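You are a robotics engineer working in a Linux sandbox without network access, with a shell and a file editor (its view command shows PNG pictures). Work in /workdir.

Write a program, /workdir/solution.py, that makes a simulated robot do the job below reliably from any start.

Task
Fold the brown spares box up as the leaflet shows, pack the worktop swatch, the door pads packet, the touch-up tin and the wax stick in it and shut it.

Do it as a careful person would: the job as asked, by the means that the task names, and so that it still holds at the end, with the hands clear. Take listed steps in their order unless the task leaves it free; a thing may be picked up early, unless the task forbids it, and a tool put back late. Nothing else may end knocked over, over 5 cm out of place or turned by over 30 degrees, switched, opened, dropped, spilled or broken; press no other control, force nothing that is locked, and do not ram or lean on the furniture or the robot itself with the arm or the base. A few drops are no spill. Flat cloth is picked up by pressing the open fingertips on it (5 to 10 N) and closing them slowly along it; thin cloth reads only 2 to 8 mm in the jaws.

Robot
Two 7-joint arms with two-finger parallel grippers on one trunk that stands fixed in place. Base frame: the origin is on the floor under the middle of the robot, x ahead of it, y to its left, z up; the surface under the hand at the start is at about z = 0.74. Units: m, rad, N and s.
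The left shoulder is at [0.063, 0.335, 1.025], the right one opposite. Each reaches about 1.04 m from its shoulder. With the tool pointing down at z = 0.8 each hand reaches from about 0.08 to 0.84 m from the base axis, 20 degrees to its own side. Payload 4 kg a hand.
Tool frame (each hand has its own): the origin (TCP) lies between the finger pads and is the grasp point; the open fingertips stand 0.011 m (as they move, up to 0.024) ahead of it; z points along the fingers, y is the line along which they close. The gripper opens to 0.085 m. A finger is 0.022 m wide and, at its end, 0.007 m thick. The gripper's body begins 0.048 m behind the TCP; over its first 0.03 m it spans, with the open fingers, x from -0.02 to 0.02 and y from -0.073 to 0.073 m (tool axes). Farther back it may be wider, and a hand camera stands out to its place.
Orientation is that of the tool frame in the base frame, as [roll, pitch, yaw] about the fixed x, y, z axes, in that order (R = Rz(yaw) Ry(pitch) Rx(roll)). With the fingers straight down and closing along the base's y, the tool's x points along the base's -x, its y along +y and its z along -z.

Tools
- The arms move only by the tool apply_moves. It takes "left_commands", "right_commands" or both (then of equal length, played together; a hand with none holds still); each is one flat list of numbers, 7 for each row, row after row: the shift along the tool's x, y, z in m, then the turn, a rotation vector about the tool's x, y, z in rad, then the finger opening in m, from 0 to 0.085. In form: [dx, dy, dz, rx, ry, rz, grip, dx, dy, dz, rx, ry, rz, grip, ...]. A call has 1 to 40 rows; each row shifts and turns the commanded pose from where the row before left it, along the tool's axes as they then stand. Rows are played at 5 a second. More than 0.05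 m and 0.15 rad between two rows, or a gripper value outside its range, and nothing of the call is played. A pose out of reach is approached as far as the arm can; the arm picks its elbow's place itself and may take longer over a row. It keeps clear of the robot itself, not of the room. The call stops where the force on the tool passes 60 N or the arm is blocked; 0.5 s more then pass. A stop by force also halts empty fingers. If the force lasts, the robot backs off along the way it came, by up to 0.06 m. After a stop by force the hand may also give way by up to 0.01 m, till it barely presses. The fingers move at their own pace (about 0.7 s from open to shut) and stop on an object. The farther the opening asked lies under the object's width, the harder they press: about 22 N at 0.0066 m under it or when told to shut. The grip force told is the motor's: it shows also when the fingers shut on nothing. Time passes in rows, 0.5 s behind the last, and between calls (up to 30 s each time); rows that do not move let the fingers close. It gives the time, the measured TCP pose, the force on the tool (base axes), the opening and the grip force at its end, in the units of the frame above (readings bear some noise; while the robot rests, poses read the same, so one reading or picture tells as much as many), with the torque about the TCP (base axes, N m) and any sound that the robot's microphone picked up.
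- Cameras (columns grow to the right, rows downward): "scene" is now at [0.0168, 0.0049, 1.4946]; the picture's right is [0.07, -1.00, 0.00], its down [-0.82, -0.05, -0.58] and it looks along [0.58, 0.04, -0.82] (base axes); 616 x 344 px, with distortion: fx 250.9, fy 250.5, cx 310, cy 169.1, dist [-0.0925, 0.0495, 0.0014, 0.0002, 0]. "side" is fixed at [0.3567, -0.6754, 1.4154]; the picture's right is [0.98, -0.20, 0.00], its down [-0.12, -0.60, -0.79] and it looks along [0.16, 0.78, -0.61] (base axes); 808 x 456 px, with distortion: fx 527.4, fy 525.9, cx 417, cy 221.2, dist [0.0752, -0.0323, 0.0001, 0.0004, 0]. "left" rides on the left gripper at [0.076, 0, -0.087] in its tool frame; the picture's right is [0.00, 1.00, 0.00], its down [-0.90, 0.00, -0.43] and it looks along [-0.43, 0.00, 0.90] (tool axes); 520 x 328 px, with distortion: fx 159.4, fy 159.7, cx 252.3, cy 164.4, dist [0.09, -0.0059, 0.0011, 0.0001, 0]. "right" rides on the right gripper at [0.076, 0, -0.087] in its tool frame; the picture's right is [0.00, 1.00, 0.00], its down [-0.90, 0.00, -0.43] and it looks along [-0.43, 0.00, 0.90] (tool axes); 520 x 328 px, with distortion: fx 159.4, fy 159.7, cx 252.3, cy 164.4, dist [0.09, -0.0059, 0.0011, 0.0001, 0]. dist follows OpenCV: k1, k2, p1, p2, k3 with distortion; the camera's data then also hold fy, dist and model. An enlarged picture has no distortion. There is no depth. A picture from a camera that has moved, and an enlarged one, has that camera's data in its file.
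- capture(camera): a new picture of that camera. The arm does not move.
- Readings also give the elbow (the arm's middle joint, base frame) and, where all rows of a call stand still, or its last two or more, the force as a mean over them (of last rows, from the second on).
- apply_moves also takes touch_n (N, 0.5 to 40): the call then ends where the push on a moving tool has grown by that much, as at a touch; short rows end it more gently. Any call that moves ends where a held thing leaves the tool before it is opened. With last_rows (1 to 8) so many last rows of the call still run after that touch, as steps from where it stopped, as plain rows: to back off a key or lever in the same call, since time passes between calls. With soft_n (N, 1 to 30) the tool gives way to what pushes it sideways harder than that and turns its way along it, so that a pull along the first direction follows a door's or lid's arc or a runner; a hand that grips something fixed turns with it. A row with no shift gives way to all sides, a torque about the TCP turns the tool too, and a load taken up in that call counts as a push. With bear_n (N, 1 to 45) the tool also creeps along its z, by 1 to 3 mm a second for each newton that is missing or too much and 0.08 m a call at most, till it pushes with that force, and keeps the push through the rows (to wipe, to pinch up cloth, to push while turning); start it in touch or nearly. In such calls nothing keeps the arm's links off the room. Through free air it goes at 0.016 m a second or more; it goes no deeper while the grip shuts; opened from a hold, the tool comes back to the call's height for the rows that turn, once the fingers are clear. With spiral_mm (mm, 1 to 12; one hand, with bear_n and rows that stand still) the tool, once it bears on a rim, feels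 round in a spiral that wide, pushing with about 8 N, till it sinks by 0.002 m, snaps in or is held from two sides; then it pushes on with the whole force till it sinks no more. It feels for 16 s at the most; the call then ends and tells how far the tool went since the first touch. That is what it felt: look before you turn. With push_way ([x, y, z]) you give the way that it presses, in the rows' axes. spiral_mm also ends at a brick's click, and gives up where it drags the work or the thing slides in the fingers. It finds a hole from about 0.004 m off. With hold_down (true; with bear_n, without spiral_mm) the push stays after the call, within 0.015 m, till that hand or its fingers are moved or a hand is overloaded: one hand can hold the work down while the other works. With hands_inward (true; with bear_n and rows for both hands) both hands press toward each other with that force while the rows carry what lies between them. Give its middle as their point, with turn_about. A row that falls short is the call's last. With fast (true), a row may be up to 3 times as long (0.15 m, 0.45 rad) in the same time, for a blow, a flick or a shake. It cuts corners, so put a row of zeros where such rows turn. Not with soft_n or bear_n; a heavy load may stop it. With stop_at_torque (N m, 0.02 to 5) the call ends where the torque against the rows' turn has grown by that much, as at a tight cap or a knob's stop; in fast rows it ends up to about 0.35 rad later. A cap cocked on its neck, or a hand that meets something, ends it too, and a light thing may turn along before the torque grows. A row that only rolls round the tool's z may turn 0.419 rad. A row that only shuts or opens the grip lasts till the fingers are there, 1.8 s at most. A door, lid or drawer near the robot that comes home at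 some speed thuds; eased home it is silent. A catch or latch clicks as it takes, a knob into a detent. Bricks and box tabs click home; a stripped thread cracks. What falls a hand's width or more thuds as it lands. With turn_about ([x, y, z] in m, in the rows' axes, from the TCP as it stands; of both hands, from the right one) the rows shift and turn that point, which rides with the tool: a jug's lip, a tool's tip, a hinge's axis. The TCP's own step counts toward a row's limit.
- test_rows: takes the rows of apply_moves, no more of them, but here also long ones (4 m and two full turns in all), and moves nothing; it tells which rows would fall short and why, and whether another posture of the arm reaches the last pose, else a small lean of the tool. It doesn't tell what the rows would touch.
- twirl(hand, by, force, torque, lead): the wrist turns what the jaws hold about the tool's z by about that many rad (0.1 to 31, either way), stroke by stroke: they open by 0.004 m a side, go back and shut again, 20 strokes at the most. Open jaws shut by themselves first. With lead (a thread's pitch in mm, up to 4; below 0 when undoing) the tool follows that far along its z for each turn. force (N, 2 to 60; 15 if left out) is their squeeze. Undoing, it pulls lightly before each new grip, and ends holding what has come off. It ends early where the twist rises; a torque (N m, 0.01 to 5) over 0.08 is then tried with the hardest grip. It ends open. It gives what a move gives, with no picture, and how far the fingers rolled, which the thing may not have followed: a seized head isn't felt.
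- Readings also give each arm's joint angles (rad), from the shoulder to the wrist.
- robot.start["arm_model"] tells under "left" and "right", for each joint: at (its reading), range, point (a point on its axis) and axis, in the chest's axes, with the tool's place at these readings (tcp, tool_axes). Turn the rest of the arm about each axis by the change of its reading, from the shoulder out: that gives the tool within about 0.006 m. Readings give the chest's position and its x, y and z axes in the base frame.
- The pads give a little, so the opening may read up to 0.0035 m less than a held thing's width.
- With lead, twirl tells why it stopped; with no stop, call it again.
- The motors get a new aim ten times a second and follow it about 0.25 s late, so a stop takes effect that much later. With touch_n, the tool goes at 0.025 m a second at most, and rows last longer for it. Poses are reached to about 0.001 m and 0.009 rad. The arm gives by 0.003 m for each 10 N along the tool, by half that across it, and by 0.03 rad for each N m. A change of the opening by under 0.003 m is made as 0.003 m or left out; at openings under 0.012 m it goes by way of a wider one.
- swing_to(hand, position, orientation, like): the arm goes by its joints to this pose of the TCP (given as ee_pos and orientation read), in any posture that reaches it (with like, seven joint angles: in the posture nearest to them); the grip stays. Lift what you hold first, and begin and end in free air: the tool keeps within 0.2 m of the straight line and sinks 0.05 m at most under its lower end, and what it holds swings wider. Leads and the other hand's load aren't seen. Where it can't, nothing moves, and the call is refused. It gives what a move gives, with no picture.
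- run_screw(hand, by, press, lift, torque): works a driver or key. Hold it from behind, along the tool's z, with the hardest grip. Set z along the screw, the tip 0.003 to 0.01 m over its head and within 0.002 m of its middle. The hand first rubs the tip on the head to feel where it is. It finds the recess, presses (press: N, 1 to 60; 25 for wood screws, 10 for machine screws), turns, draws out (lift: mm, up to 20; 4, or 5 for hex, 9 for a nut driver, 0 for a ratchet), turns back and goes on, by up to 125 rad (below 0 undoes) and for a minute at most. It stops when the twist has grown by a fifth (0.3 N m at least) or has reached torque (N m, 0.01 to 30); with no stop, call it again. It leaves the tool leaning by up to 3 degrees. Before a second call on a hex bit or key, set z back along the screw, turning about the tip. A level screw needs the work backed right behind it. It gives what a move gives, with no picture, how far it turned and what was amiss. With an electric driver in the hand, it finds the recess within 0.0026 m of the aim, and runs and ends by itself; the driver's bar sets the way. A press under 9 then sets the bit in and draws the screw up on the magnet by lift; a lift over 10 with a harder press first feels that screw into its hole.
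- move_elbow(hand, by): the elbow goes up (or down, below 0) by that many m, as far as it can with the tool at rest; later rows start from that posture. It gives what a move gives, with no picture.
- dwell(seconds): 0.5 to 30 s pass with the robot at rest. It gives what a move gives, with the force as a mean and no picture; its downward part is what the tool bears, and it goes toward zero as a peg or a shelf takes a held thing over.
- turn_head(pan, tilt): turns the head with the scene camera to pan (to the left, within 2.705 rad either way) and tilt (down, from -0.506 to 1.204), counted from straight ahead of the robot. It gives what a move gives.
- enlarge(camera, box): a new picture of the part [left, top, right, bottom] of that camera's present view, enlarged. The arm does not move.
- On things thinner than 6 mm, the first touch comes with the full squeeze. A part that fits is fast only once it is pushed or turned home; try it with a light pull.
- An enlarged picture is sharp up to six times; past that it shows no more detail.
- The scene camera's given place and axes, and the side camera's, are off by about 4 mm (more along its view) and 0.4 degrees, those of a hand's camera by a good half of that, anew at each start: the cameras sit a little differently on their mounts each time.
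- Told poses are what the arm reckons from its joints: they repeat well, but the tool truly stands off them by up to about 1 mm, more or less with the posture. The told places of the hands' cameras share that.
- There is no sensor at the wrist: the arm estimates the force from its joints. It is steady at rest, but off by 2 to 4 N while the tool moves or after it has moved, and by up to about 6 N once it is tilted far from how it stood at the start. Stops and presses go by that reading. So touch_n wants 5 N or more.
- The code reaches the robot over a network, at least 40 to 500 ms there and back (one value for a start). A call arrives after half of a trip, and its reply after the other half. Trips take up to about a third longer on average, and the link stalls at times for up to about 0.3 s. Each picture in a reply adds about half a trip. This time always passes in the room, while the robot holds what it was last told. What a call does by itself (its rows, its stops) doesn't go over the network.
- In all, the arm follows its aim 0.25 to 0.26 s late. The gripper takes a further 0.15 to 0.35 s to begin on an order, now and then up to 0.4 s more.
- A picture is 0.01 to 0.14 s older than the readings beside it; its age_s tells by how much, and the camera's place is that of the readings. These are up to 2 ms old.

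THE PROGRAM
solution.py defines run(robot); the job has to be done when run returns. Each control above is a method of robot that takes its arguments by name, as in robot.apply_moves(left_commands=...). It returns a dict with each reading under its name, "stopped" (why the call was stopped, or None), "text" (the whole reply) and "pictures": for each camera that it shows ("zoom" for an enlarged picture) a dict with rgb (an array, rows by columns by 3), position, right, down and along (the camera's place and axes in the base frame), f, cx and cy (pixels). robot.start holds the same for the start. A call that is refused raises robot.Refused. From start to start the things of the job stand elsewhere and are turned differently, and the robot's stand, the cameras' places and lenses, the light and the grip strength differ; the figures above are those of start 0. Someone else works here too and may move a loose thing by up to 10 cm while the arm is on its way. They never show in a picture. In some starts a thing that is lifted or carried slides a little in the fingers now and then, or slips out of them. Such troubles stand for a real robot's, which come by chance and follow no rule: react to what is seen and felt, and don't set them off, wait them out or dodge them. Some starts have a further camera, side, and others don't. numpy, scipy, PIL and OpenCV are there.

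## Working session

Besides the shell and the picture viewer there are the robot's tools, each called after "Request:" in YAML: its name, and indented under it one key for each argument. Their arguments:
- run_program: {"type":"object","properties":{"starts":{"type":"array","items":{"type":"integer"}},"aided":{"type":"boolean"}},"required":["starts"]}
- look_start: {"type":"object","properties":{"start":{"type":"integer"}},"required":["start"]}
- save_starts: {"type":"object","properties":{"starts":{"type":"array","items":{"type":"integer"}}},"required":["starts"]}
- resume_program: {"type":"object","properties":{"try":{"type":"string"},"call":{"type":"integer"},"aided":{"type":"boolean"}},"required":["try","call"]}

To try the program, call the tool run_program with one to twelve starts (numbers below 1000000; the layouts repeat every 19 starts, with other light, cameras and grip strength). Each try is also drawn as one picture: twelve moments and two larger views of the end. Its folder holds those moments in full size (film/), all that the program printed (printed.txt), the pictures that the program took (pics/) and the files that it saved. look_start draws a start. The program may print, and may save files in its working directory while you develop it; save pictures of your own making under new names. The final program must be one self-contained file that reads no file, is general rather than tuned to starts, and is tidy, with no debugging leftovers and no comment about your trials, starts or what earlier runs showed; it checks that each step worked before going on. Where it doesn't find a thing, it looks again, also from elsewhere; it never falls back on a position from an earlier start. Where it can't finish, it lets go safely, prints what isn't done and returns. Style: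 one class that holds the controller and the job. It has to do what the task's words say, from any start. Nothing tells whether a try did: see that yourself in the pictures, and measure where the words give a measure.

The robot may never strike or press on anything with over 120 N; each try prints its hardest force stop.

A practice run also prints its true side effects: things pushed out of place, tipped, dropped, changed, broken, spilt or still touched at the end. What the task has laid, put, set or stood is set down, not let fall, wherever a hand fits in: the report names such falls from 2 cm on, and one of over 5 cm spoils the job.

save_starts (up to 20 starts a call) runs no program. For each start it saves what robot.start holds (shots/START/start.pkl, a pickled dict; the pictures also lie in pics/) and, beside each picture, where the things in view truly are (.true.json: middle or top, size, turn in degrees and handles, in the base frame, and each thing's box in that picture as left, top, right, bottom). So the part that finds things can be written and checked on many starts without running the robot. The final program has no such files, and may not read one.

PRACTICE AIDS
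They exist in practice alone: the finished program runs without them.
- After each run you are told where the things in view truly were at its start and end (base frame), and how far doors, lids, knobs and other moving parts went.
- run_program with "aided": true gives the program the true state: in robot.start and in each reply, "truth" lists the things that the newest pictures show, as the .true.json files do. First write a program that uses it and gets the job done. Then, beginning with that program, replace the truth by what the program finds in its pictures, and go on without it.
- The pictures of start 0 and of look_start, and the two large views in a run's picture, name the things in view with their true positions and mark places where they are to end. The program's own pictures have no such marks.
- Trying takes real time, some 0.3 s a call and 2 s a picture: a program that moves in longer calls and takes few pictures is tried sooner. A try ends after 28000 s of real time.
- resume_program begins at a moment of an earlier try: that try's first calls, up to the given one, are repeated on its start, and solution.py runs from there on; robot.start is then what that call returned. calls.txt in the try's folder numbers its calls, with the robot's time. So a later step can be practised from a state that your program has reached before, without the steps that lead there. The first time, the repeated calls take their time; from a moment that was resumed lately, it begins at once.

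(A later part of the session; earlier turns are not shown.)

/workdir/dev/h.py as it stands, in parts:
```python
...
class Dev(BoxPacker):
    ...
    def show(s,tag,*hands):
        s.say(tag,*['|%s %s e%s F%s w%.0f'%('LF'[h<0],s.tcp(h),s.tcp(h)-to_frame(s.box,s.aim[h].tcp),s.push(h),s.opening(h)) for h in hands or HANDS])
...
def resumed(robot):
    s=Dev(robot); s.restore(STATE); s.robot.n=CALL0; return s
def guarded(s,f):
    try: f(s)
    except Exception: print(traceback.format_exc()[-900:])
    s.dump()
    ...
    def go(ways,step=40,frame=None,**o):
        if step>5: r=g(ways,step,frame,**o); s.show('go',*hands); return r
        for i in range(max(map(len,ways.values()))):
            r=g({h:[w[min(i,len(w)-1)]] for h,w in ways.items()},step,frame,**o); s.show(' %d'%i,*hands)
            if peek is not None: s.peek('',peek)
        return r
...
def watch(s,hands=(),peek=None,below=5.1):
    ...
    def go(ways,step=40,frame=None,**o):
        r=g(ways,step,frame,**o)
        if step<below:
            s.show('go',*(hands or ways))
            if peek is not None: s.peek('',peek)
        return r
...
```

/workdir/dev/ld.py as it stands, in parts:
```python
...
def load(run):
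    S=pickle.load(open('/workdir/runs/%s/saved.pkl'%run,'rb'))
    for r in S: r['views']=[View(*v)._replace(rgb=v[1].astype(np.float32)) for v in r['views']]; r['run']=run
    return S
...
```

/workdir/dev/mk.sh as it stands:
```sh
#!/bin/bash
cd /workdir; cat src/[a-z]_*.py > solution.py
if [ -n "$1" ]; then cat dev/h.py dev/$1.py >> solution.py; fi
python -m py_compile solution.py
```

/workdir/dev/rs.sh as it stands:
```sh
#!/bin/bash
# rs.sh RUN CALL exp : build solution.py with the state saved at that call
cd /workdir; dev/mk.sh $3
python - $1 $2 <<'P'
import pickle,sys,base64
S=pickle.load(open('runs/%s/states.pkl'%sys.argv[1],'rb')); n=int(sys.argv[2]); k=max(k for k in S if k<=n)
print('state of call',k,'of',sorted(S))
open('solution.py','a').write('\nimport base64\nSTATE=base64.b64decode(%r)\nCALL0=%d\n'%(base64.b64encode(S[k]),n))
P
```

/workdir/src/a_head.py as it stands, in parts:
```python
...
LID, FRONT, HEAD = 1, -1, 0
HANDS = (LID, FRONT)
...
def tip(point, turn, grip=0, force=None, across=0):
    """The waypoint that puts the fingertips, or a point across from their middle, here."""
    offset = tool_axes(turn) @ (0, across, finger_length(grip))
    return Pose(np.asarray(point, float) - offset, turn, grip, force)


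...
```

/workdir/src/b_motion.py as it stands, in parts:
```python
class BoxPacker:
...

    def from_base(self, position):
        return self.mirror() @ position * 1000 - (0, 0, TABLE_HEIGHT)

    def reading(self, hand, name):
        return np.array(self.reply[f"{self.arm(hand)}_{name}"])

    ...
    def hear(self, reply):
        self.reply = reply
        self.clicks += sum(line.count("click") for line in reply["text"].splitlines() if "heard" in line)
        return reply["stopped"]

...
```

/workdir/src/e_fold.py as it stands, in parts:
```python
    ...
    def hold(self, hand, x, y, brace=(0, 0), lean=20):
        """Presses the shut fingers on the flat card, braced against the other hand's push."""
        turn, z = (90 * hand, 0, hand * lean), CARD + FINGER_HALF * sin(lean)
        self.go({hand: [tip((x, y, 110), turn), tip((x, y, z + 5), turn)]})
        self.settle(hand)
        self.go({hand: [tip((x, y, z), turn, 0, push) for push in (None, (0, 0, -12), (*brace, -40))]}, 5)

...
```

Request:
run_program:
  starts: [1907,1900]

```text
start 1907: the program ran to its end; ended at 887 s after 537 calls; force stops 1, the hardest at 60 N; side effects: none; picture: runs/058_start1907/film.png
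truly, at the start (base frame, m): brown spares box middle [0.552, 0.017, 0.741], turned 154.0 degrees; worktop swatch middle [0.72, 0.349, 0.75], turned -79.0 degrees; brown spares box inside top [0.551, 0.015, 0.743], turned 154.0 degrees; door pads packet middle [0.598, -0.31, 0.75], turned 44.0 degrees; touch-up tin middle [0.514, 0.268, 0.753], turned 5.0 degrees; wax stick middle [0.789, 0.141, 0.749], turned 139.0 degrees; brown spares box back wall middle [0.501, -0.085, 0.741], turned to -0.0 degrees (shut 90.0, open 0.0); brown spares box left back ear middle [0.609, -0.137, 0.741], turned to 0.0 degrees (shut 90.0, open 0.0); brown spares box lid middle [0.453, -0.183, 0.741], turned to -0.0 degrees (shut 90.0, open 0.0); brown spares box left lid wing middle [0.548, -0.234, 0.741], turned to 0.0 degrees (shut 90.0, open 0.0); brown spares box left side middle [0.659, -0.036, 0.741], turned to -0.0 degrees (shut 90.0, open 0.0); brown spares box right back ear middle [0.396, -0.031, 0.741], turned to 0.0 degrees (shut 90.0, open 0.0); brown spares box right lid wing middle [0.354, -0.138, 0.741], turned to 0.0 degrees (shut 90.0, open 0.0); brown spares box lid flap middle [0.406, -0.276, 0.741], turned to 0.0 degrees (shut 90.0, open 0.0); brown spares box right side middle [0.446, 0.07, 0.741], turned to -0.0 degrees (shut 90.0, open 0.0); brown spares box right front ear middle [0.496, 0.171, 0.741], turned to -0.0 degrees (shut 90.0, open 0.0)
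truly, at the end (base frame, m): brown spares box middle [0.518, 0.062, 0.741], turned 179.0 degrees; worktop swatch middle [0.709, 0.386, 0.75], turned -79.0 degrees; brown spares box inside top [0.518, 0.061, 0.743], turned 179.0 degrees; door pads packet middle [0.546, 0.027, 0.753], turned -90.0 degrees; touch-up tin middle [0.515, 0.379, 0.753], turned 5.0 degrees; wax stick middle [0.789, 0.141, 0.749], turned 139.0 degrees; brown spares box lid flap middle [0.515, -0.223, 0.863], turned to 51.8 degrees (shut 90.0, open 0.0); brown spares box right lid wing middle [0.431, -0.139, 0.824], turned to 95.4 degrees (shut 90.0, open 0.0); brown spares box lid middle [0.516, -0.146, 0.804], turned to -0.5 degrees (shut 90.0, open 0.0); brown spares box wall top middle [0.519, 0.146, 0.797], turned to 81.4 degrees (shut 90.0, open 0.0); brown spares box left lid wing middle [0.6, -0.14, 0.824], turned to 98.6 degrees (shut 90.0, open 0.0); brown spares box front wall middle [0.519, 0.149, 0.769], turned to 89.5 degrees (shut 90.0, open 0.0); brown spares box right front ear middle [0.456, 0.146, 0.77], turned to 89.6 degrees (shut 90.0, open 0.0); brown spares box inner wall middle [0.519, 0.142, 0.77], turned to 97.8 degrees (shut 90.0, open 0.0); brown spares box left front ear middle [0.581, 0.145, 0.77], turned to 89.6 degrees (shut 90.0, open 0.0); brown spares box right side middle [0.426, 0.063, 0.769], turned to 88.9 degrees (shut 90.0, open 0.0)
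truly, parts that move: brown spares box back wall turns from 90 (shut) to 0 (open) degrees: -0 at the start, -0.1 to 69.9 on the way, 27.3 at the end; brown spares box left back ear turns from 90 (shut) to 0 (open) degrees: 0 at the start, -38 to 158.3 on the way, 83.4 at the end; brown spares box lid turns from 90 (shut) to 0 (open) degrees: -0 at the start, -0.5 to 7.2 on the way, -0.5 at the end; brown spares box left lid wing turns from 90 (shut) to 0 (open) degrees: 0 at the start, 0 to 172 on the way, 98.6 at the end; brown spares box left side turns from 90 (shut) to 0 (open) degrees: -0 at the start, -0 to 149.5 on the way, 88.8 at the end; brown spares box right back ear turns from 90 (shut) to 0 (open) degrees: 0 at the start, -44.6 to 163.4 on the way, 83.8 at the end; brown spares box right lid wing turns from 90 (shut) to 0 (open) degrees: 0 at the start, 0 to 166.9 on the way, 95.4 at the end; brown spares box lid flap turns from 90 (shut) to 0 (open) degrees: 0 at the start, 0 to 93.3 on the way, 51.8 at the end
8 box [523.3 -56.8   5.4] 
#104 t149 box [518.3 -60.    1.8] 
#122 t164 box [530.2 -57.9   2.2] 
#122 t164 == fold the far side up
#132 t175 box [518.6 -60.1   0.6] 
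#155 t232 box [517.3 -61.4  -1.2] fs=85 fbe=-15 ffe=-15
#155 t232 == fold the near side up
#179 t285 box [520.  -61.2   0.3] ns=83 nbe=-18 nfe=-19
#179 t285 == fold the far back ear in
#191 t310 box [521.3 -61.6   0.7] fbe=83 fs=85
#191 t310 == fold the far front ear in
#203 t334 box [521.9 -60.5  -0.1] ffe=83 fs=85
#203 t334 == fold the near back ear in
#215 t359 box [525.2 -62.3  -1.4] nbe=84 ns=83
#215 t359 == fold the near front ear in
#225 t372 box [515.7 -60.2  -0.4] 
#237 t395 box [518.1 -59.9   0.3] nfe=85 ns=83
#237 t395 == lock the front wall
   !265 heard: click, click
#274 t482 box [521.3 -65.3   1.4] front=90 top=97 inner=90
#274 t482 == fold the far wing
   !278 stopped in row 1 (left hand): the force on the tool passed its limit at 60 N (the readings are from after the stop); the commanded pose is now the measured one
Trying to fold the far wing: the move was stopped: stopped in row 1 (left hand): the force on the tool passed its limit at 60 N (the readings are from after the stop); the commanded pose is now the measured one.
#287 t501 box [521.4 -65.2   1.1] fw=1
#292 t506 items door [603.2 398.4 317. ] touc [ 518.6 -378.8   -6. ] work [ 709.  -384.8   79. ] wax  [ 788.6 -140.4   41. ]
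#298 t515 box [521.6 -65.1   1.1] 
#321 t572 box [523.5 -64.4   2. ] fw=100
#321 t572 == fold the near wing
#331 t583 box [520.7 -61.6   1.1] 
#355 t634 box [518.4 -62.9  -0.1] nw=95
#355 t634 == fold the flap
#377 t681 box [518.6 -63.1  -0.2] flap=52
#377 t681 == raise the back wall
#393 t718 box [517.7 -63.1  -0.1] back=30 lid=-4
#393 t718 == pack the door pads packet
#398 t723 items door [603.2 398.4 317. ] touc [ 518.6 -378.8   -6. ] work [ 709.  -384.8   79. ] wax  [ 788.6 -140.4   41. ]
Trying to pack the door pads packet: the door pads packet was not seen in the box.
#426 t764 box [518.3 -63.1   0.1] 
Trying to pack the door pads packet: the door pads packet was not found.
#462 t806 box [518.2 -63.    0.1] 
Trying to pack the door pads packet: the door pads packet was not found.
#498 t846 box [518.2 -63.2   0.1] 
Trying to pack the door pads packet: the door pads packet was not found.
#534 t884 box [518.  -63.1   0.1] 
Stopped: 4 tries to pack the door pads packet failed. Not done: pack the door pads packet, pack the touch-up tin, pack the worktop swatch, pack the wax stick, shut the lid.

start 1900: the program ran to its end; ended at 852 s after 465 calls; force stops 0; side effects: none; picture: runs/058_start1900/film.png
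truly, at the start (base frame, m): brown spares box middle [0.621, -0.084, 0.741], turned 4.0 degrees; worktop swatch middle [0.398, 0.33, 0.75], turned 101.0 degrees; brown spares box inside top [0.62, -0.082, 0.743], turned 4.0 degrees; door pads packet middle [0.408, -0.028, 0.75], turned -81.0 degrees; touch-up tin middle [0.495, 0.364, 0.753], turned -145.0 degrees; wax stick middle [0.777, 0.34, 0.749], turned -5.0 degrees; brown spares box left side middle [0.502, -0.092, 0.741], turned to 0.0 degrees (shut 90.0, open 0.0); brown spares box left back ear middle [0.494, 0.021, 0.741], turned to 0.0 degrees (shut 90.0, open 0.0); brown spares box left front ear middle [0.509, -0.204, 0.741], turned to -0.0 degrees (shut 90.0, open 0.0); brown spares box lid flap middle [0.598, 0.243, 0.741], turned to 0.0 degrees (shut 90.0, open 0.0); brown spares box left lid wing middle [0.497, 0.135, 0.741], turned to 0.0 degrees (shut 90.0, open 0.0); brown spares box back wall middle [0.613, 0.03, 0.741], turned to -0.0 degrees (shut 90.0, open 0.0); brown spares box front wall middle [0.628, -0.198, 0.741], turned to -0.0 degrees (shut 90.0, open 0.0); brown spares box wall top middle [0.63, -0.228, 0.741], turned to -0.0 degrees (shut 90.0, open 0.0); brown spares box lid middle [0.605, 0.139, 0.741], turned to 0.0 degrees (shut 90.0, open 0.0); brown spares box inner wall middle [0.632, -0.259, 0.741], turned to -0.0 degrees (shut 90.0, open 0.0)
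truly, at the end (base frame, m): brown spares box middle [0.462, -0.061, 0.741], turned -1.0 degrees; worktop swatch middle [0.41, 0.412, 0.75], turned 101.0 degrees; brown spares box inside top [0.462, -0.06, 0.743], turned -1.0 degrees; door pads packet middle [0.49, -0.028, 0.753], turned 89.0 degrees; touch-up tin middle [0.495, 0.364, 0.753], turned -145.0 degrees; wax stick middle [0.777, 0.34, 0.749], turned -5.0 degrees; brown spares box lid flap middle [0.467, 0.222, 0.866], turned to 52.0 degrees (shut 90.0, open 0.0); brown spares box left lid wing middle [0.381, 0.141, 0.826], turned to 95.3 degrees (shut 90.0, open 0.0); brown spares box lid middle [0.466, 0.146, 0.806], turned to -0.4 degrees (shut 90.0, open 0.0); brown spares box wall top middle [0.461, -0.145, 0.797], turned to 88.2 degrees (shut 90.0, open 0.0); brown spares box right lid wing middle [0.55, 0.138, 0.826], turned to 97.7 degrees (shut 90.0, open 0.0); brown spares box front wall middle [0.461, -0.148, 0.769], turned to 89.5 degrees (shut 90.0, open 0.0); brown spares box left front ear middle [0.398, -0.144, 0.769], turned to 89.6 degrees (shut 90.0, open 0.0); brown spares box inner wall middle [0.461, -0.141, 0.77], turned to 91.1 degrees (shut 90.0, open 0.0); brown spares box right front ear middle [0.523, -0.146, 0.769], turned to 89.6 degrees (shut 90.0, open 0.0); brown spares box left side middle [0.37, -0.06, 0.769], turned to 89.0 degrees (shut 90.0, open 0.0)
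truly, parts that move: brown spares box left side turns from 90 (shut) to 0 (open) degrees: 0 at the start, -0.1 to 149.3 on the way, 89 at the end; brown spares box left back ear turns from 90 (shut) to 0 (open) degrees: 0 at the start, -37.8 to 159.7 on the way, 83.1 at the end; brown spares box left front ear turns from 90 (shut) to 0 (open) degrees: -0 at the start, -37.8 to 158.9 on the way, 89.6 at the end; brown spares box lid flap turns from 90 (shut) to 0 (open) degrees: 0 at the start, 0 to 93.4 on the way, 52 at the end; brown spares box left lid wing turns from 90 (shut) to 0 (open) degrees: 0 at the start, 0 to 165.6 on the way, 95.3 at the end; brown spares box back wall turns from 90 (shut) to 0 (open) degrees: -0 at the start, -0.1 to 71.3 on the way, 28.2 at the end; brown spares box front wall turns from 90 (shut) to 0 (open) degrees: -0 at the start, -0 to 91 on the way, 89.5 at the end; brown spares box wall top turns from 90 (shut) to 0 (open) degrees: -0 at the start, -0 to 89.7 on the way, 88.2 at the end
#13 t18 == lay the blank out
#18 t23 items door [410.4 -21.8  99. ] touc [496.8 369.   34. ] work [399.2 334.6 101. ] wax  [777.2 345.8  -4. ]
#36 t56 items door [592.  407.4  99. ] touc [496.8 369.   34. ] work [399.2 334.6 101. ] wax  [777.2 345.8  -4. ]
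#54 t86 items door [592.  407.4  99. ] touc [496.8 369.   34. ] work [410.4 416.4 101. ] wax  [777.2 345.8  -4. ]
#60 t96 box [622.9 -82.4   3.9] 
#69 t113 box [455.  -64.7   0.8] 
#78 t125 box [463.4 -60.8   0.3] 
#96 t141 box [461.7 -61.1   0.4] 
#96 t141 == fold the far side up
#119 t200 box [460.9 -62.2  -1.4] fs=86 fbe=-20 ffe=-20
#119 t200 == fold the near side up
#143 t256 box [464.4 -62.2   0.3] ns=85 nbe=-16 nfe=-16
#143 t256 == fold the far back ear in
#155 t280 box [463.8 -63.8   1.3] fbe=82 fs=85
#155 t280 == fold the far front ear in
#167 t304 box [463.3 -61.8   0.3] ffe=84 fs=85
#167 t304 == fold the near back ear in
#179 t328 box [464.2 -62.9  -0.3] nbe=82 ns=86
#179 t328 == fold the near front ear in
#191 t352 box [464.5 -61.8   0.2] nfe=79 ns=85
#191 t352 == lock the front wall
   !218 heard: click, click
#227 t443 box [469.5 -66.9   0.8] front=90 top=96 inner=92
#227 t443 == fold the far wing
#250 t503 box [470.4 -68.9   1.2] fw=101
#250 t503 == fold the near wing
#260 t518 box [463.9 -61.2   0.2] 
#283 t573 box [461.5 -61.8  -1.3] nw=96
#283 t573 == fold the flap
#305 t621 box [462.5 -62.1  -1.1] flap=51
#305 t621 == raise the back wall
#321 t661 box [461.2 -62.1  -1.5] back=27 lid=1
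#321 t661 == pack the door pads packet
#326 t667 items door [591.2 401.4  98. ] touc [496. 363.  34.] work [409.8 411.  101. ] wax  [778.  339.8  -6. ]
Trying to pack the door pads packet: the door pads packet was not seen in the box.
#354 t716 box [462.1 -62.4  -1.2] 
Trying to pack the door pads packet: the door pads packet was not found.
#390 t760 box [461.8 -62.2  -1.3] 
Trying to pack the door pads packet: the door pads packet was not found.
#426 t803 box [461.6 -62.2  -1.4] 
Trying to pack the door pads packet: the door pads packet was not found.
#462 t848 box [461.5 -62.2  -1.4] 
Stopped: 4 tries to pack the door pads packet failed. Not done: pack the door pads packet, pack the touch-up tin, pack the worktop swatch, pack the wax stick, shut the lid.
```

```bash
cd /workdir; sed -n '274,280p' runs/058_start1907/calls.txt | cut -c1-200; sed -n '340,350p' runs/058_start1900/calls.txt | cut -c1-120; ls runs/058_start1900/pics | tail -70 | head -30 | tr '\n' ' '; cat > dev/x7.py <<'EOF'
def job(s):
    watch(s,hands=HANDS,below=50)
    s.hold(FRONT, 0, 182, (11, 0))
    print(s.reading(FRONT,'joint angles').round(2).tolist(),s.reading(FRONT,'elbow').tolist(),s.reading(FRONT,'torque').tolist())
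    s.robot.capture(camera='scene')
    s.hear(s.robot.dwell(seconds=2)); s.show('dwell')
    print([ (j['range']) for j in ARM] if 'ARM' in globals() else '')
def run(robot): guarded(resumed(robot),job)
EOF
dev/rs.sh 058_start1907 274 x7
```

```text
274 482.6 s enlarge
275 487.5 s apply_moves
276 488.3 s apply_moves
277 490.3 s apply_moves
278 490.9 s apply_moves
279 492.7 s apply_moves
280 493.5 s apply_moves
340 698.1 s enlarge
341 701.0 s apply_moves
342 703.2 s apply_moves
343 704.1 s apply_moves
344 705.7 s apply_moves
345 705.9 s enlarge
346 708.6 s apply_moves
347 709.6 s apply_moves
348 710.7 s apply_moves
349 711.6 s apply_moves
350 712.5 s apply_moves
424_zoom.json 424_zoom.png 425_zoom.json 425_zoom.png 429_zoom.json 429_zoom.png 430_zoom.json 430_zoom.png 437_zoom.json 437_zoom.png 438_zoom.json 438_zoom.png 439_zoom.json 439_zoom.png 443_zoom.json 443_zoom.png 444_zoom.json 444_zoom.png 446_zoom.json 446_zoom.png 450_zoom.json 450_zoom.png 451_zoom.json 451_zoom.png 456_zoom.json 456_zoom.png 457_zoom.json 457_zoom.png 461_zoom.json 461_zoom.png state of call 274 of [84, 94, 104, 122, 132, 155, 179, 191, 203, 215, 225, 237, 274, 287, 298, 321, 331, 355, 377, 393, 426, 462, 498, 534]
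```

Request:
resume_program:
  try: "runs/058_start1907"
  call: 274

```text
start 1907: the program ran to its end; ended at 493 s after 5 calls; force stops 0; side effects: spares box lid is still touched; picture: runs/059_start1907/film.png
truly, at the start (base frame, m): brown spares box middle [0.552, 0.017, 0.741], turned 154.0 degrees; worktop swatch middle [0.72, 0.349, 0.75], turned -79.0 degrees; brown spares box inside top [0.551, 0.015, 0.743], turned 154.0 degrees; door pads packet middle [0.598, -0.31, 0.75], turned 44.0 degrees; touch-up tin middle [0.514, 0.268, 0.753], turned 5.0 degrees; wax stick middle [0.789, 0.141, 0.749], turned 139.0 degrees; brown spares box back wall middle [0.501, -0.085, 0.741], turned to -0.0 degrees (shut 90.0, open 0.0); brown spares box left back ear middle [0.609, -0.137, 0.741], turned to 0.0 degrees (shut 90.0, open 0.0); brown spares box lid middle [0.453, -0.183, 0.741], turned to -0.0 degrees (shut 90.0, open 0.0); brown spares box left lid wing middle [0.548, -0.234, 0.741], turned to 0.0 degrees (shut 90.0, open 0.0); brown spares box left side middle [0.659, -0.036, 0.741], turned to -0.0 degrees (shut 90.0, open 0.0); brown spares box right back ear middle [0.396, -0.031, 0.741], turned to 0.0 degrees (shut 90.0, open 0.0); brown spares box right lid wing middle [0.354, -0.138, 0.741], turned to 0.0 degrees (shut 90.0, open 0.0); brown spares box lid flap middle [0.406, -0.276, 0.741], turned to 0.0 degrees (shut 90.0, open 0.0); brown spares box right side middle [0.446, 0.07, 0.741], turned to -0.0 degrees (shut 90.0, open 0.0); brown spares box right front ear middle [0.496, 0.171, 0.741], turned to -0.0 degrees (shut 90.0, open 0.0)
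truly, at the end (base frame, m): brown spares box middle [0.521, 0.065, 0.742], turned 178.0 degrees; worktop swatch middle [0.709, 0.386, 0.75], turned -79.0 degrees; brown spares box inside top [0.521, 0.063, 0.743], turned 178.0 degrees; door pads packet middle [0.6, -0.4, 0.75], turned 43.0 degrees; touch-up tin middle [0.515, 0.379, 0.753], turned 5.0 degrees; wax stick middle [0.789, 0.141, 0.749], turned 139.0 degrees; brown spares box lid middle [0.514, -0.159, 0.741], turned to 0.0 degrees (shut 90.0, open 0.0); brown spares box back wall middle [0.517, -0.05, 0.741], turned to -0.0 degrees (shut 90.0, open 0.0); brown spares box left back ear middle [0.581, -0.024, 0.77], turned to 83.2 degrees (shut 90.0, open 0.0); brown spares box right back ear middle [0.455, -0.02, 0.77], turned to 83.7 degrees (shut 90.0, open 0.0); brown spares box left lid wing middle [0.622, -0.165, 0.742], turned to 0.1 degrees (shut 90.0, open 0.0); brown spares box right lid wing middle [0.406, -0.159, 0.742], turned to 0.1 degrees (shut 90.0, open 0.0); brown spares box lid flap middle [0.511, -0.263, 0.742], turned to 0.0 degrees (shut 90.0, open 0.0); brown spares box left side middle [0.613, 0.062, 0.769], turned to 88.9 degrees (shut 90.0, open 0.0); brown spares box right side middle [0.429, 0.067, 0.769], turned to 88.9 degrees (shut 90.0, open 0.0); brown spares box inner wall middle [0.523, 0.144, 0.77], turned to 97.7 degrees (shut 90.0, open 0.0)
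truly, parts that move: brown spares box back wall turns from 90 (shut) to 0 (open) degrees: -0 at the start, -0.1 to -0 on the way, -0 at the end; brown spares box left back ear turns from 90 (shut) to 0 (open) degrees: 0 at the start, -38 to 158.3 on the way, 83.2 at the end; brown spares box lid turns from 90 (shut) to 0 (open) degrees: -0 at the start, -0 to 0.1 on the way, 0 at the end; brown spares box left lid wing turns from 90 (shut) to 0 (open) degrees: 0 at the start, 0 to 0.1 on the way, 0.1 at the end; brown spares box left side turns from 90 (shut) to 0 (open) degrees: -0 at the start, -0 to 149.5 on the way, 88.9 at the end; brown spares box right back ear turns from 90 (shut) to 0 (open) degrees: 0 at the start, -44.6 to 163.4 on the way, 83.7 at the end; brown spares box right lid wing turns from 90 (shut) to 0 (open) degrees: 0 at the start, 0 to 0.1 on the way, 0.1 at the end; brown spares box lid flap turns from 90 (shut) to 0 (open) degrees: 0 at the start, 0 to 0 on the way, 0 at the end
#275 t488 go |L [-25.9 314.3 234.4] e[ 0.1 -0.  -0.1] F[-1.6 -0.6 -0.4] w85 |F [  0.3 173.8  35.9] e[0.3 0.  1.6] F[-1.  -1.9 -2.3] w0
#276 t488 go |L [-26.  314.3 234.4] e[ 0.   0.  -0.1] F[-1.6 -0.6 -0.4] w85 |F [ -0.2 173.9  34. ] e[-0.2  0.1 -0.3] F[-0.  -1.  -1.7] w0
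#277 t490 go |L [-26.8 314.2 234.7] e[-0.8 -0.1  0.2] F[-1.6 -0.6 -0.5] w85 |F [ -0.3 173.7  27.9] e[ 0.1  7.7 26.8] F[  9.5   1.3 -39.3] w0
[0.69, 0.93, 0.13, 1.42, -0.66, 0.68, -1.67] [0.3239, 0.119, 1.2749] [0.09, 0.29, 0.04]
#279 t493 dwell |L [-26.8 314.1 234.7] e[-0.8 -0.2  0.2] F[-1.6 -0.6 -0.5] w85 |F [ -0.3 173.7  27.9] e[ 0.1  7.7 26.8] F[  9.7   1.4 -39.6] w0
```

```bash
cd /workdir
cat > dev/x7.py <<'EOF'
def job(s):
    s.hold(FRONT, 0, 182, (11, 0))
    def j(): print([s.reading(h,'joint angles').round(2).tolist() for h in HANDS],[s.reading(h,'elbow').tolist() for h in HANDS])
    j()
    try: s.go({LID:[tip((159,210,110),(-180,0,0))]})
    except Setback as e: print(s.reply['text'])
    s.show('x'); j()
def run(robot): guarded(resumed(robot),job)
EOF
dev/rs.sh 058_start1907 274 x7
python - <<'EOF'
import cv2,numpy as np,glob
fs=sorted(glob.glob('/workdir/runs/058_start1900/pics/3[45]*_zoom.png')); print([f[-12:-9] for f in fs])
ims=[cv2.imread(f) for f in fs[:3]]
cv2.imwrite('/workdir/dev/v.png',np.hstack([cv2.resize(i,None,fx=300/i.shape[0],fy=300/i.shape[0]) for i in ims]))
EOF
```

```text
state of call 274 of [84, 94, 104, 122, 132, 155, 179, 191, 203, 215, 225, 237, 274, 287, 298, 321, 331, 355, 377, 393, 426, 462, 498, 534]
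['348', '349', '350']
```

Request:
resume_program:
  try: "runs/058_start1907"
  call: 274

```text
start 1907: the program ran to its end; ended at 496 s after 4 calls; force stops 0; side effects: spares box lid is still touched; picture: runs/060_start1907/film.png
truly, at the start (base frame, m): brown spares box middle [0.552, 0.017, 0.741], turned 154.0 degrees; worktop swatch middle [0.72, 0.349, 0.75], turned -79.0 degrees; brown spares box inside top [0.551, 0.015, 0.743], turned 154.0 degrees; door pads packet middle [0.598, -0.31, 0.75], turned 44.0 degrees; touch-up tin middle [0.514, 0.268, 0.753], turned 5.0 degrees; wax stick middle [0.789, 0.141, 0.749], turned 139.0 degrees; brown spares box back wall middle [0.501, -0.085, 0.741], turned to -0.0 degrees (shut 90.0, open 0.0); brown spares box left back ear middle [0.609, -0.137, 0.741], turned to 0.0 degrees (shut 90.0, open 0.0); brown spares box lid middle [0.453, -0.183, 0.741], turned to -0.0 degrees (shut 90.0, open 0.0); brown spares box left lid wing middle [0.548, -0.234, 0.741], turned to 0.0 degrees (shut 90.0, open 0.0); brown spares box left side middle [0.659, -0.036, 0.741], turned to -0.0 degrees (shut 90.0, open 0.0); brown spares box right back ear middle [0.396, -0.031, 0.741], turned to 0.0 degrees (shut 90.0, open 0.0); brown spares box right lid wing middle [0.354, -0.138, 0.741], turned to 0.0 degrees (shut 90.0, open 0.0); brown spares box lid flap middle [0.406, -0.276, 0.741], turned to 0.0 degrees (shut 90.0, open 0.0); brown spares box right side middle [0.446, 0.07, 0.741], turned to -0.0 degrees (shut 90.0, open 0.0); brown spares box right front ear middle [0.496, 0.171, 0.741], turned to -0.0 degrees (shut 90.0, open 0.0)
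truly, at the end (base frame, m): brown spares box middle [0.521, 0.065, 0.742], turned 178.0 degrees; worktop swatch middle [0.709, 0.386, 0.75], turned -79.0 degrees; brown spares box inside top [0.521, 0.063, 0.743], turned 178.0 degrees; door pads packet middle [0.6, -0.4, 0.75], turned 43.0 degrees; touch-up tin middle [0.515, 0.379, 0.753], turned 5.0 degrees; wax stick middle [0.789, 0.141, 0.749], turned 139.0 degrees; brown spares box lid middle [0.514, -0.159, 0.741], turned to 0.0 degrees (shut 90.0, open 0.0); brown spares box back wall middle [0.517, -0.05, 0.741], turned to -0.0 degrees (shut 90.0, open 0.0); brown spares box left back ear middle [0.581, -0.024, 0.77], turned to 83.2 degrees (shut 90.0, open 0.0); brown spares box right back ear middle [0.455, -0.02, 0.77], turned to 83.7 degrees (shut 90.0, open 0.0); brown spares box left lid wing middle [0.622, -0.165, 0.742], turned to 0.1 degrees (shut 90.0, open 0.0); brown spares box right lid wing middle [0.406, -0.159, 0.742], turned to 0.1 degrees (shut 90.0, open 0.0); brown spares box lid flap middle [0.511, -0.263, 0.742], turned to 0.0 degrees (shut 90.0, open 0.0); brown spares box left side middle [0.613, 0.062, 0.769], turned to 88.9 degrees (shut 90.0, open 0.0); brown spares box right side middle [0.429, 0.067, 0.769], turned to 88.9 degrees (shut 90.0, open 0.0); box leaflet middle [0.9, -0.134, 0.873], turned -91.0 degrees
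truly, parts that move: brown spares box back wall turns from 90 (shut) to 0 (open) degrees: -0 at the start, -0 to -0 on the way, -0 at the end; brown spares box left back ear turns from 90 (shut) to 0 (open) degrees: 0 at the start, 0 to 83.2 on the way, 83.2 at the end; brown spares box lid turns from 90 (shut) to 0 (open) degrees: -0 at the start, -0 to -0 on the way, 0 at the end; brown spares box left lid wing turns from 90 (shut) to 0 (open) degrees: 0 at the start, 0 to 0.1 on the way, 0.1 at the end; brown spares box left side turns from 90 (shut) to 0 (open) degrees: -0 at the start, -0 to 88.9 on the way, 88.9 at the end; brown spares box right back ear turns from 90 (shut) to 0 (open) degrees: 0 at the start, 0 to 83.7 on the way, 83.7 at the end; brown spares box right lid wing turns from 90 (shut) to 0 (open) degrees: 0 at the start, 0 to 0.1 on the way, 0.1 at the end; brown spares box lid flap turns from 90 (shut) to 0 (open) degrees: 0 at the start, 0 to 0 on the way, 0 at the end
[[-0.07, 0.39, -0.36, 1.63, 0.15, 1.14, -0.33], [0.69, 0.93, 0.13, 1.41, -0.66, 0.7, -1.67]] [[0.2191, -0.3471, 1.4141], [0.3248, 0.119, 1.2741]]
#278 t496 x |L [157.8 209.1 133.5] e[-1.2 -0.9 -0.5] F[-0.6 -1.1  0.8] w0 |F [ -1.  174.1  28. ] e[-0.6  8.  26.9] F[  9.8   1.3 -40.1] w0
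[[-0.02, 1.1, -0.93, 0.89, 0.8, 1.44, 2.46], [0.69, 0.93, 0.13, 1.41, -0.66, 0.7, -1.67]] [[0.4331, -0.344, 1.2189], [0.3248, 0.119, 1.2741]]
```

View /workdir/dev/v.png

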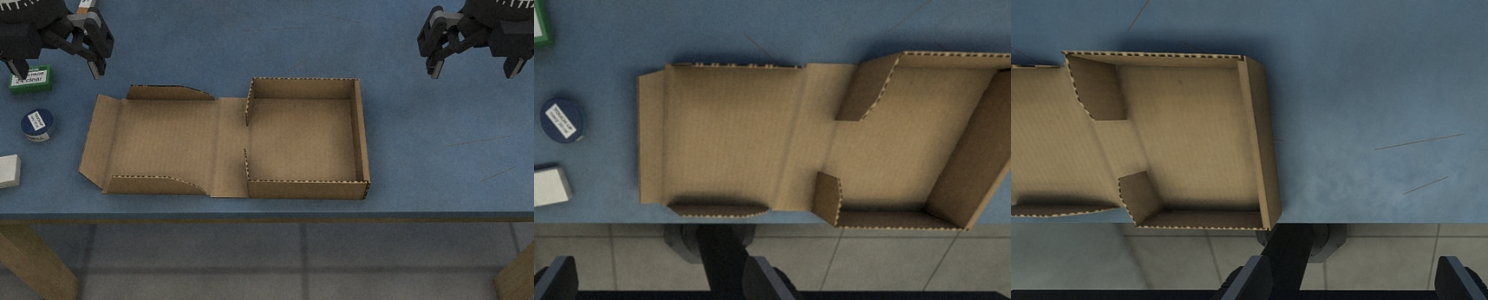

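```bash
cd /workdir; cat > solution.py <<'EOF'
def run(robot):
    print(robot.start['text'])
    for i in range(3):
        r=robot.dwell(seconds=0.5); print(r['left_ft_force'],r['left_ee_pos'],r['left_joint angles'])
EOF
python - <<'EOF'
import cv2,numpy as np,glob,json
fs=sorted(glob.glob('/workdir/runs/058_start1900/pics/*_zoom.json'))
out=[]
for f in fs:
    j=json.load(open(f)); z=j['position'][2]
    if z<0.99: out.append(f); print(f[-13:-10],np.round(j['position'],3),end='; ')
ims=[cv2.imread(f.replace('.json','.png')) for f in out[-3:]]
cv2.imwrite('/workdir/dev/v.png',np.hstack([cv2.resize(i,None,fx=300/i.shape[0],fy=300/i.shape[0]) for i in ims]))
EOF
```

```text
026 [ 0.423 -0.096  0.918]; 049 [0.414 0.26  0.917]; 377 [0.602 0.326 0.918]; 387 [0.492 0.048 0.894]; 393 [0.493 0.047 0.936]; 409 [ 0.462 -0.119  0.988]; 446 [ 0.461 -0.118  0.987]; 483 [ 0.462 -0.119  0.988]; 
```

Request:
resume_program:
  try: "runs/058_start1907"
  call: 277

```text
start 1907: the program ran to its end; ended at 493 s after 3 calls; force stops 1, the hardest at 60 N; side effects: spares box lid is still touched; picture: runs/061_start1907/film.png
truly, at the start (base frame, m): brown spares box middle [0.552, 0.017, 0.741], turned 154.0 degrees; worktop swatch middle [0.72, 0.349, 0.75], turned -79.0 degrees; brown spares box inside top [0.551, 0.015, 0.743], turned 154.0 degrees; door pads packet middle [0.598, -0.31, 0.75], turned 44.0 degrees; touch-up tin middle [0.514, 0.268, 0.753], turned 5.0 degrees; wax stick middle [0.789, 0.141, 0.749], turned 139.0 degrees; brown spares box back wall middle [0.501, -0.085, 0.741], turned to -0.0 degrees (shut 90.0, open 0.0); brown spares box left back ear middle [0.609, -0.137, 0.741], turned to 0.0 degrees (shut 90.0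, open 0.0); brown spares box lid middle [0.453, -0.183, 0.741], turned to -0.0 degrees (shut 90.0, open 0.0); brown spares box left lid wing middle [0.548, -0.234, 0.741], turned to 0.0 degrees (shut 90.0, open 0.0); brown spares box left side middle [0.659, -0.036, 0.741], turned to -0.0 degrees (shut 90.0, open 0.0); brown spares box right back ear middle [0.396, -0.031, 0.741], turned to 0.0 degrees (shut 90.0, open 0.0); brown spares box right lid wing middle [0.354, -0.138, 0.741], turned to 0.0 degrees (shut 90.0, open 0.0); brown spares box lid flap middle [0.406, -0.276, 0.741], turned to 0.0 degrees (shut 90.0, open 0.0); brown spares box right side middle [0.446, 0.07, 0.741], turned to -0.0 degrees (shut 90.0, open 0.0); brown spares box right front ear middle [0.496, 0.171, 0.741], turned to -0.0 degrees (shut 90.0, open 0.0)
truly, at the end (base frame, m): brown spares box middle [0.522, 0.065, 0.742], turned 178.0 degrees; worktop swatch middle [0.709, 0.386, 0.75], turned -79.0 degrees; brown spares box inside top [0.522, 0.063, 0.743], turned 178.0 degrees; door pads packet middle [0.6, -0.4, 0.75], turned 43.0 degrees; touch-up tin middle [0.515, 0.379, 0.753], turned 5.0 degrees; wax stick middle [0.789, 0.141, 0.749], turned 139.0 degrees; brown spares box lid middle [0.516, -0.159, 0.741], turned to 0.0 degrees (shut 90.0, open 0.0); brown spares box back wall middle [0.519, -0.05, 0.741], turned to -0.0 degrees (shut 90.0, open 0.0); brown spares box left back ear middle [0.582, -0.024, 0.77], turned to 83.2 degrees (shut 90.0, open 0.0); brown spares box right back ear middle [0.457, -0.02, 0.77], turned to 83.7 degrees (shut 90.0, open 0.0); brown spares box left lid wing middle [0.624, -0.165, 0.742], turned to 0.2 degrees (shut 90.0, open 0.0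); brown spares box right lid wing middle [0.407, -0.159, 0.742], turned to 0.2 degrees (shut 90.0, open 0.0); brown spares box lid flap middle [0.513, -0.263, 0.742], turned to 0.0 degrees (shut 90.0, open 0.0); brown spares box left side middle [0.614, 0.062, 0.769], turned to 88.9 degrees (shut 90.0, open 0.0); brown spares box right side middle [0.43, 0.067, 0.769], turned to 88.9 degrees (shut 90.0, open 0.0); brown spares box inner wall middle [0.524, 0.144, 0.77], turned to 97.7 degrees (shut 90.0, open 0.0)
truly, parts that move: brown spares box back wall turns from 90 (shut) to 0 (open) degrees: -0 at the start, -0.1 to -0 on the way, -0 at the end; brown spares box left back ear turns from 90 (shut) to 0 (open) degrees: 0 at the start, 0 to 83.2 on the way, 83.2 at the end; brown spares box lid turns from 90 (shut) to 0 (open) degrees: -0 at the start, -0 to 0.1 on the way, 0 at the end; brown spares box left lid wing turns from 90 (shut) to 0 (open) degrees: 0 at the start, 0 to 0.2 on the way, 0.2 at the end; brown spares box left side turns from 90 (shut) to 0 (open) degrees: -0 at the start, -0 to 88.9 on the way, 88.9 at the end; brown spares box right back ear turns from 90 (shut) to 0 (open) degrees: 0 at the start, 0 to 83.7 on the way, 83.7 at the end; brown spares box right lid wing turns from 90 (shut) to 0 (open) degrees: 0 at the start, 0 to 0.2 on the way, 0.2 at the end; brown spares box lid flap turns from 90 (shut) to 0 (open) degrees: 0 at the start, 0 to 0 on the way, 0 at the end
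time_s: 490.3
left_ee_pos: [0.5208, -0.1099, 0.7677]
left_orientation: [3.123, 0.372, 1.543]
left_ft_force: [-9.9, 2.2, 58.9]
left_torque: [0.04, 0.19, -0.02]
left_width: 0.0
left_grip_force: 19.7
left_joint angles: [0.686, 0.935, 0.126, 1.41, -0.663, 0.675, -1.67]
left_elbow: [0.326, 0.1191, 1.274]
right_ee_pos: [0.4867, -0.248, 0.975]
right_orientation: [3.142, -0.002, -0.002]
right_ft_force: [1.0, 0.0, -0.2]
right_torque: [0.13, 0.21, -0.02]
right_width: 0.0851
right_grip_force: 0.1
right_joint angles: [-0.068, 0.394, -0.36, 1.634, 0.148, 1.14, -0.33]
right_elbow: [0.2191, -0.3471, 1.4141]
left joints allow a turn about the tool's z of: [5.934, -1.745]
chest position: [-0.0012, 0.0003, 1.0246]
chest axes: [[1.0, 0.0, 0.0012], [0.0, 1.0, -0.0003], [-0.0012, 0.0003, 1.0]]
head pan, tilt: [0.0, 0.941]
[-1.7, 1.4, 4.6] [0.5218, -0.1094, 0.7687] [0.686, 0.932, 0.126, 1.412, -0.663, 0.679, -1.672]
[-2.0, 2.3, 5.8] [0.5219, -0.1097, 0.7686] [0.686, 0.932, 0.126, 1.412, -0.661, 0.677, -1.672]
[-2.0, 2.3, 5.9] [0.5219, -0.1097, 0.7686] [0.686, 0.932, 0.126, 1.412, -0.661, 0.677, -1.672]
```

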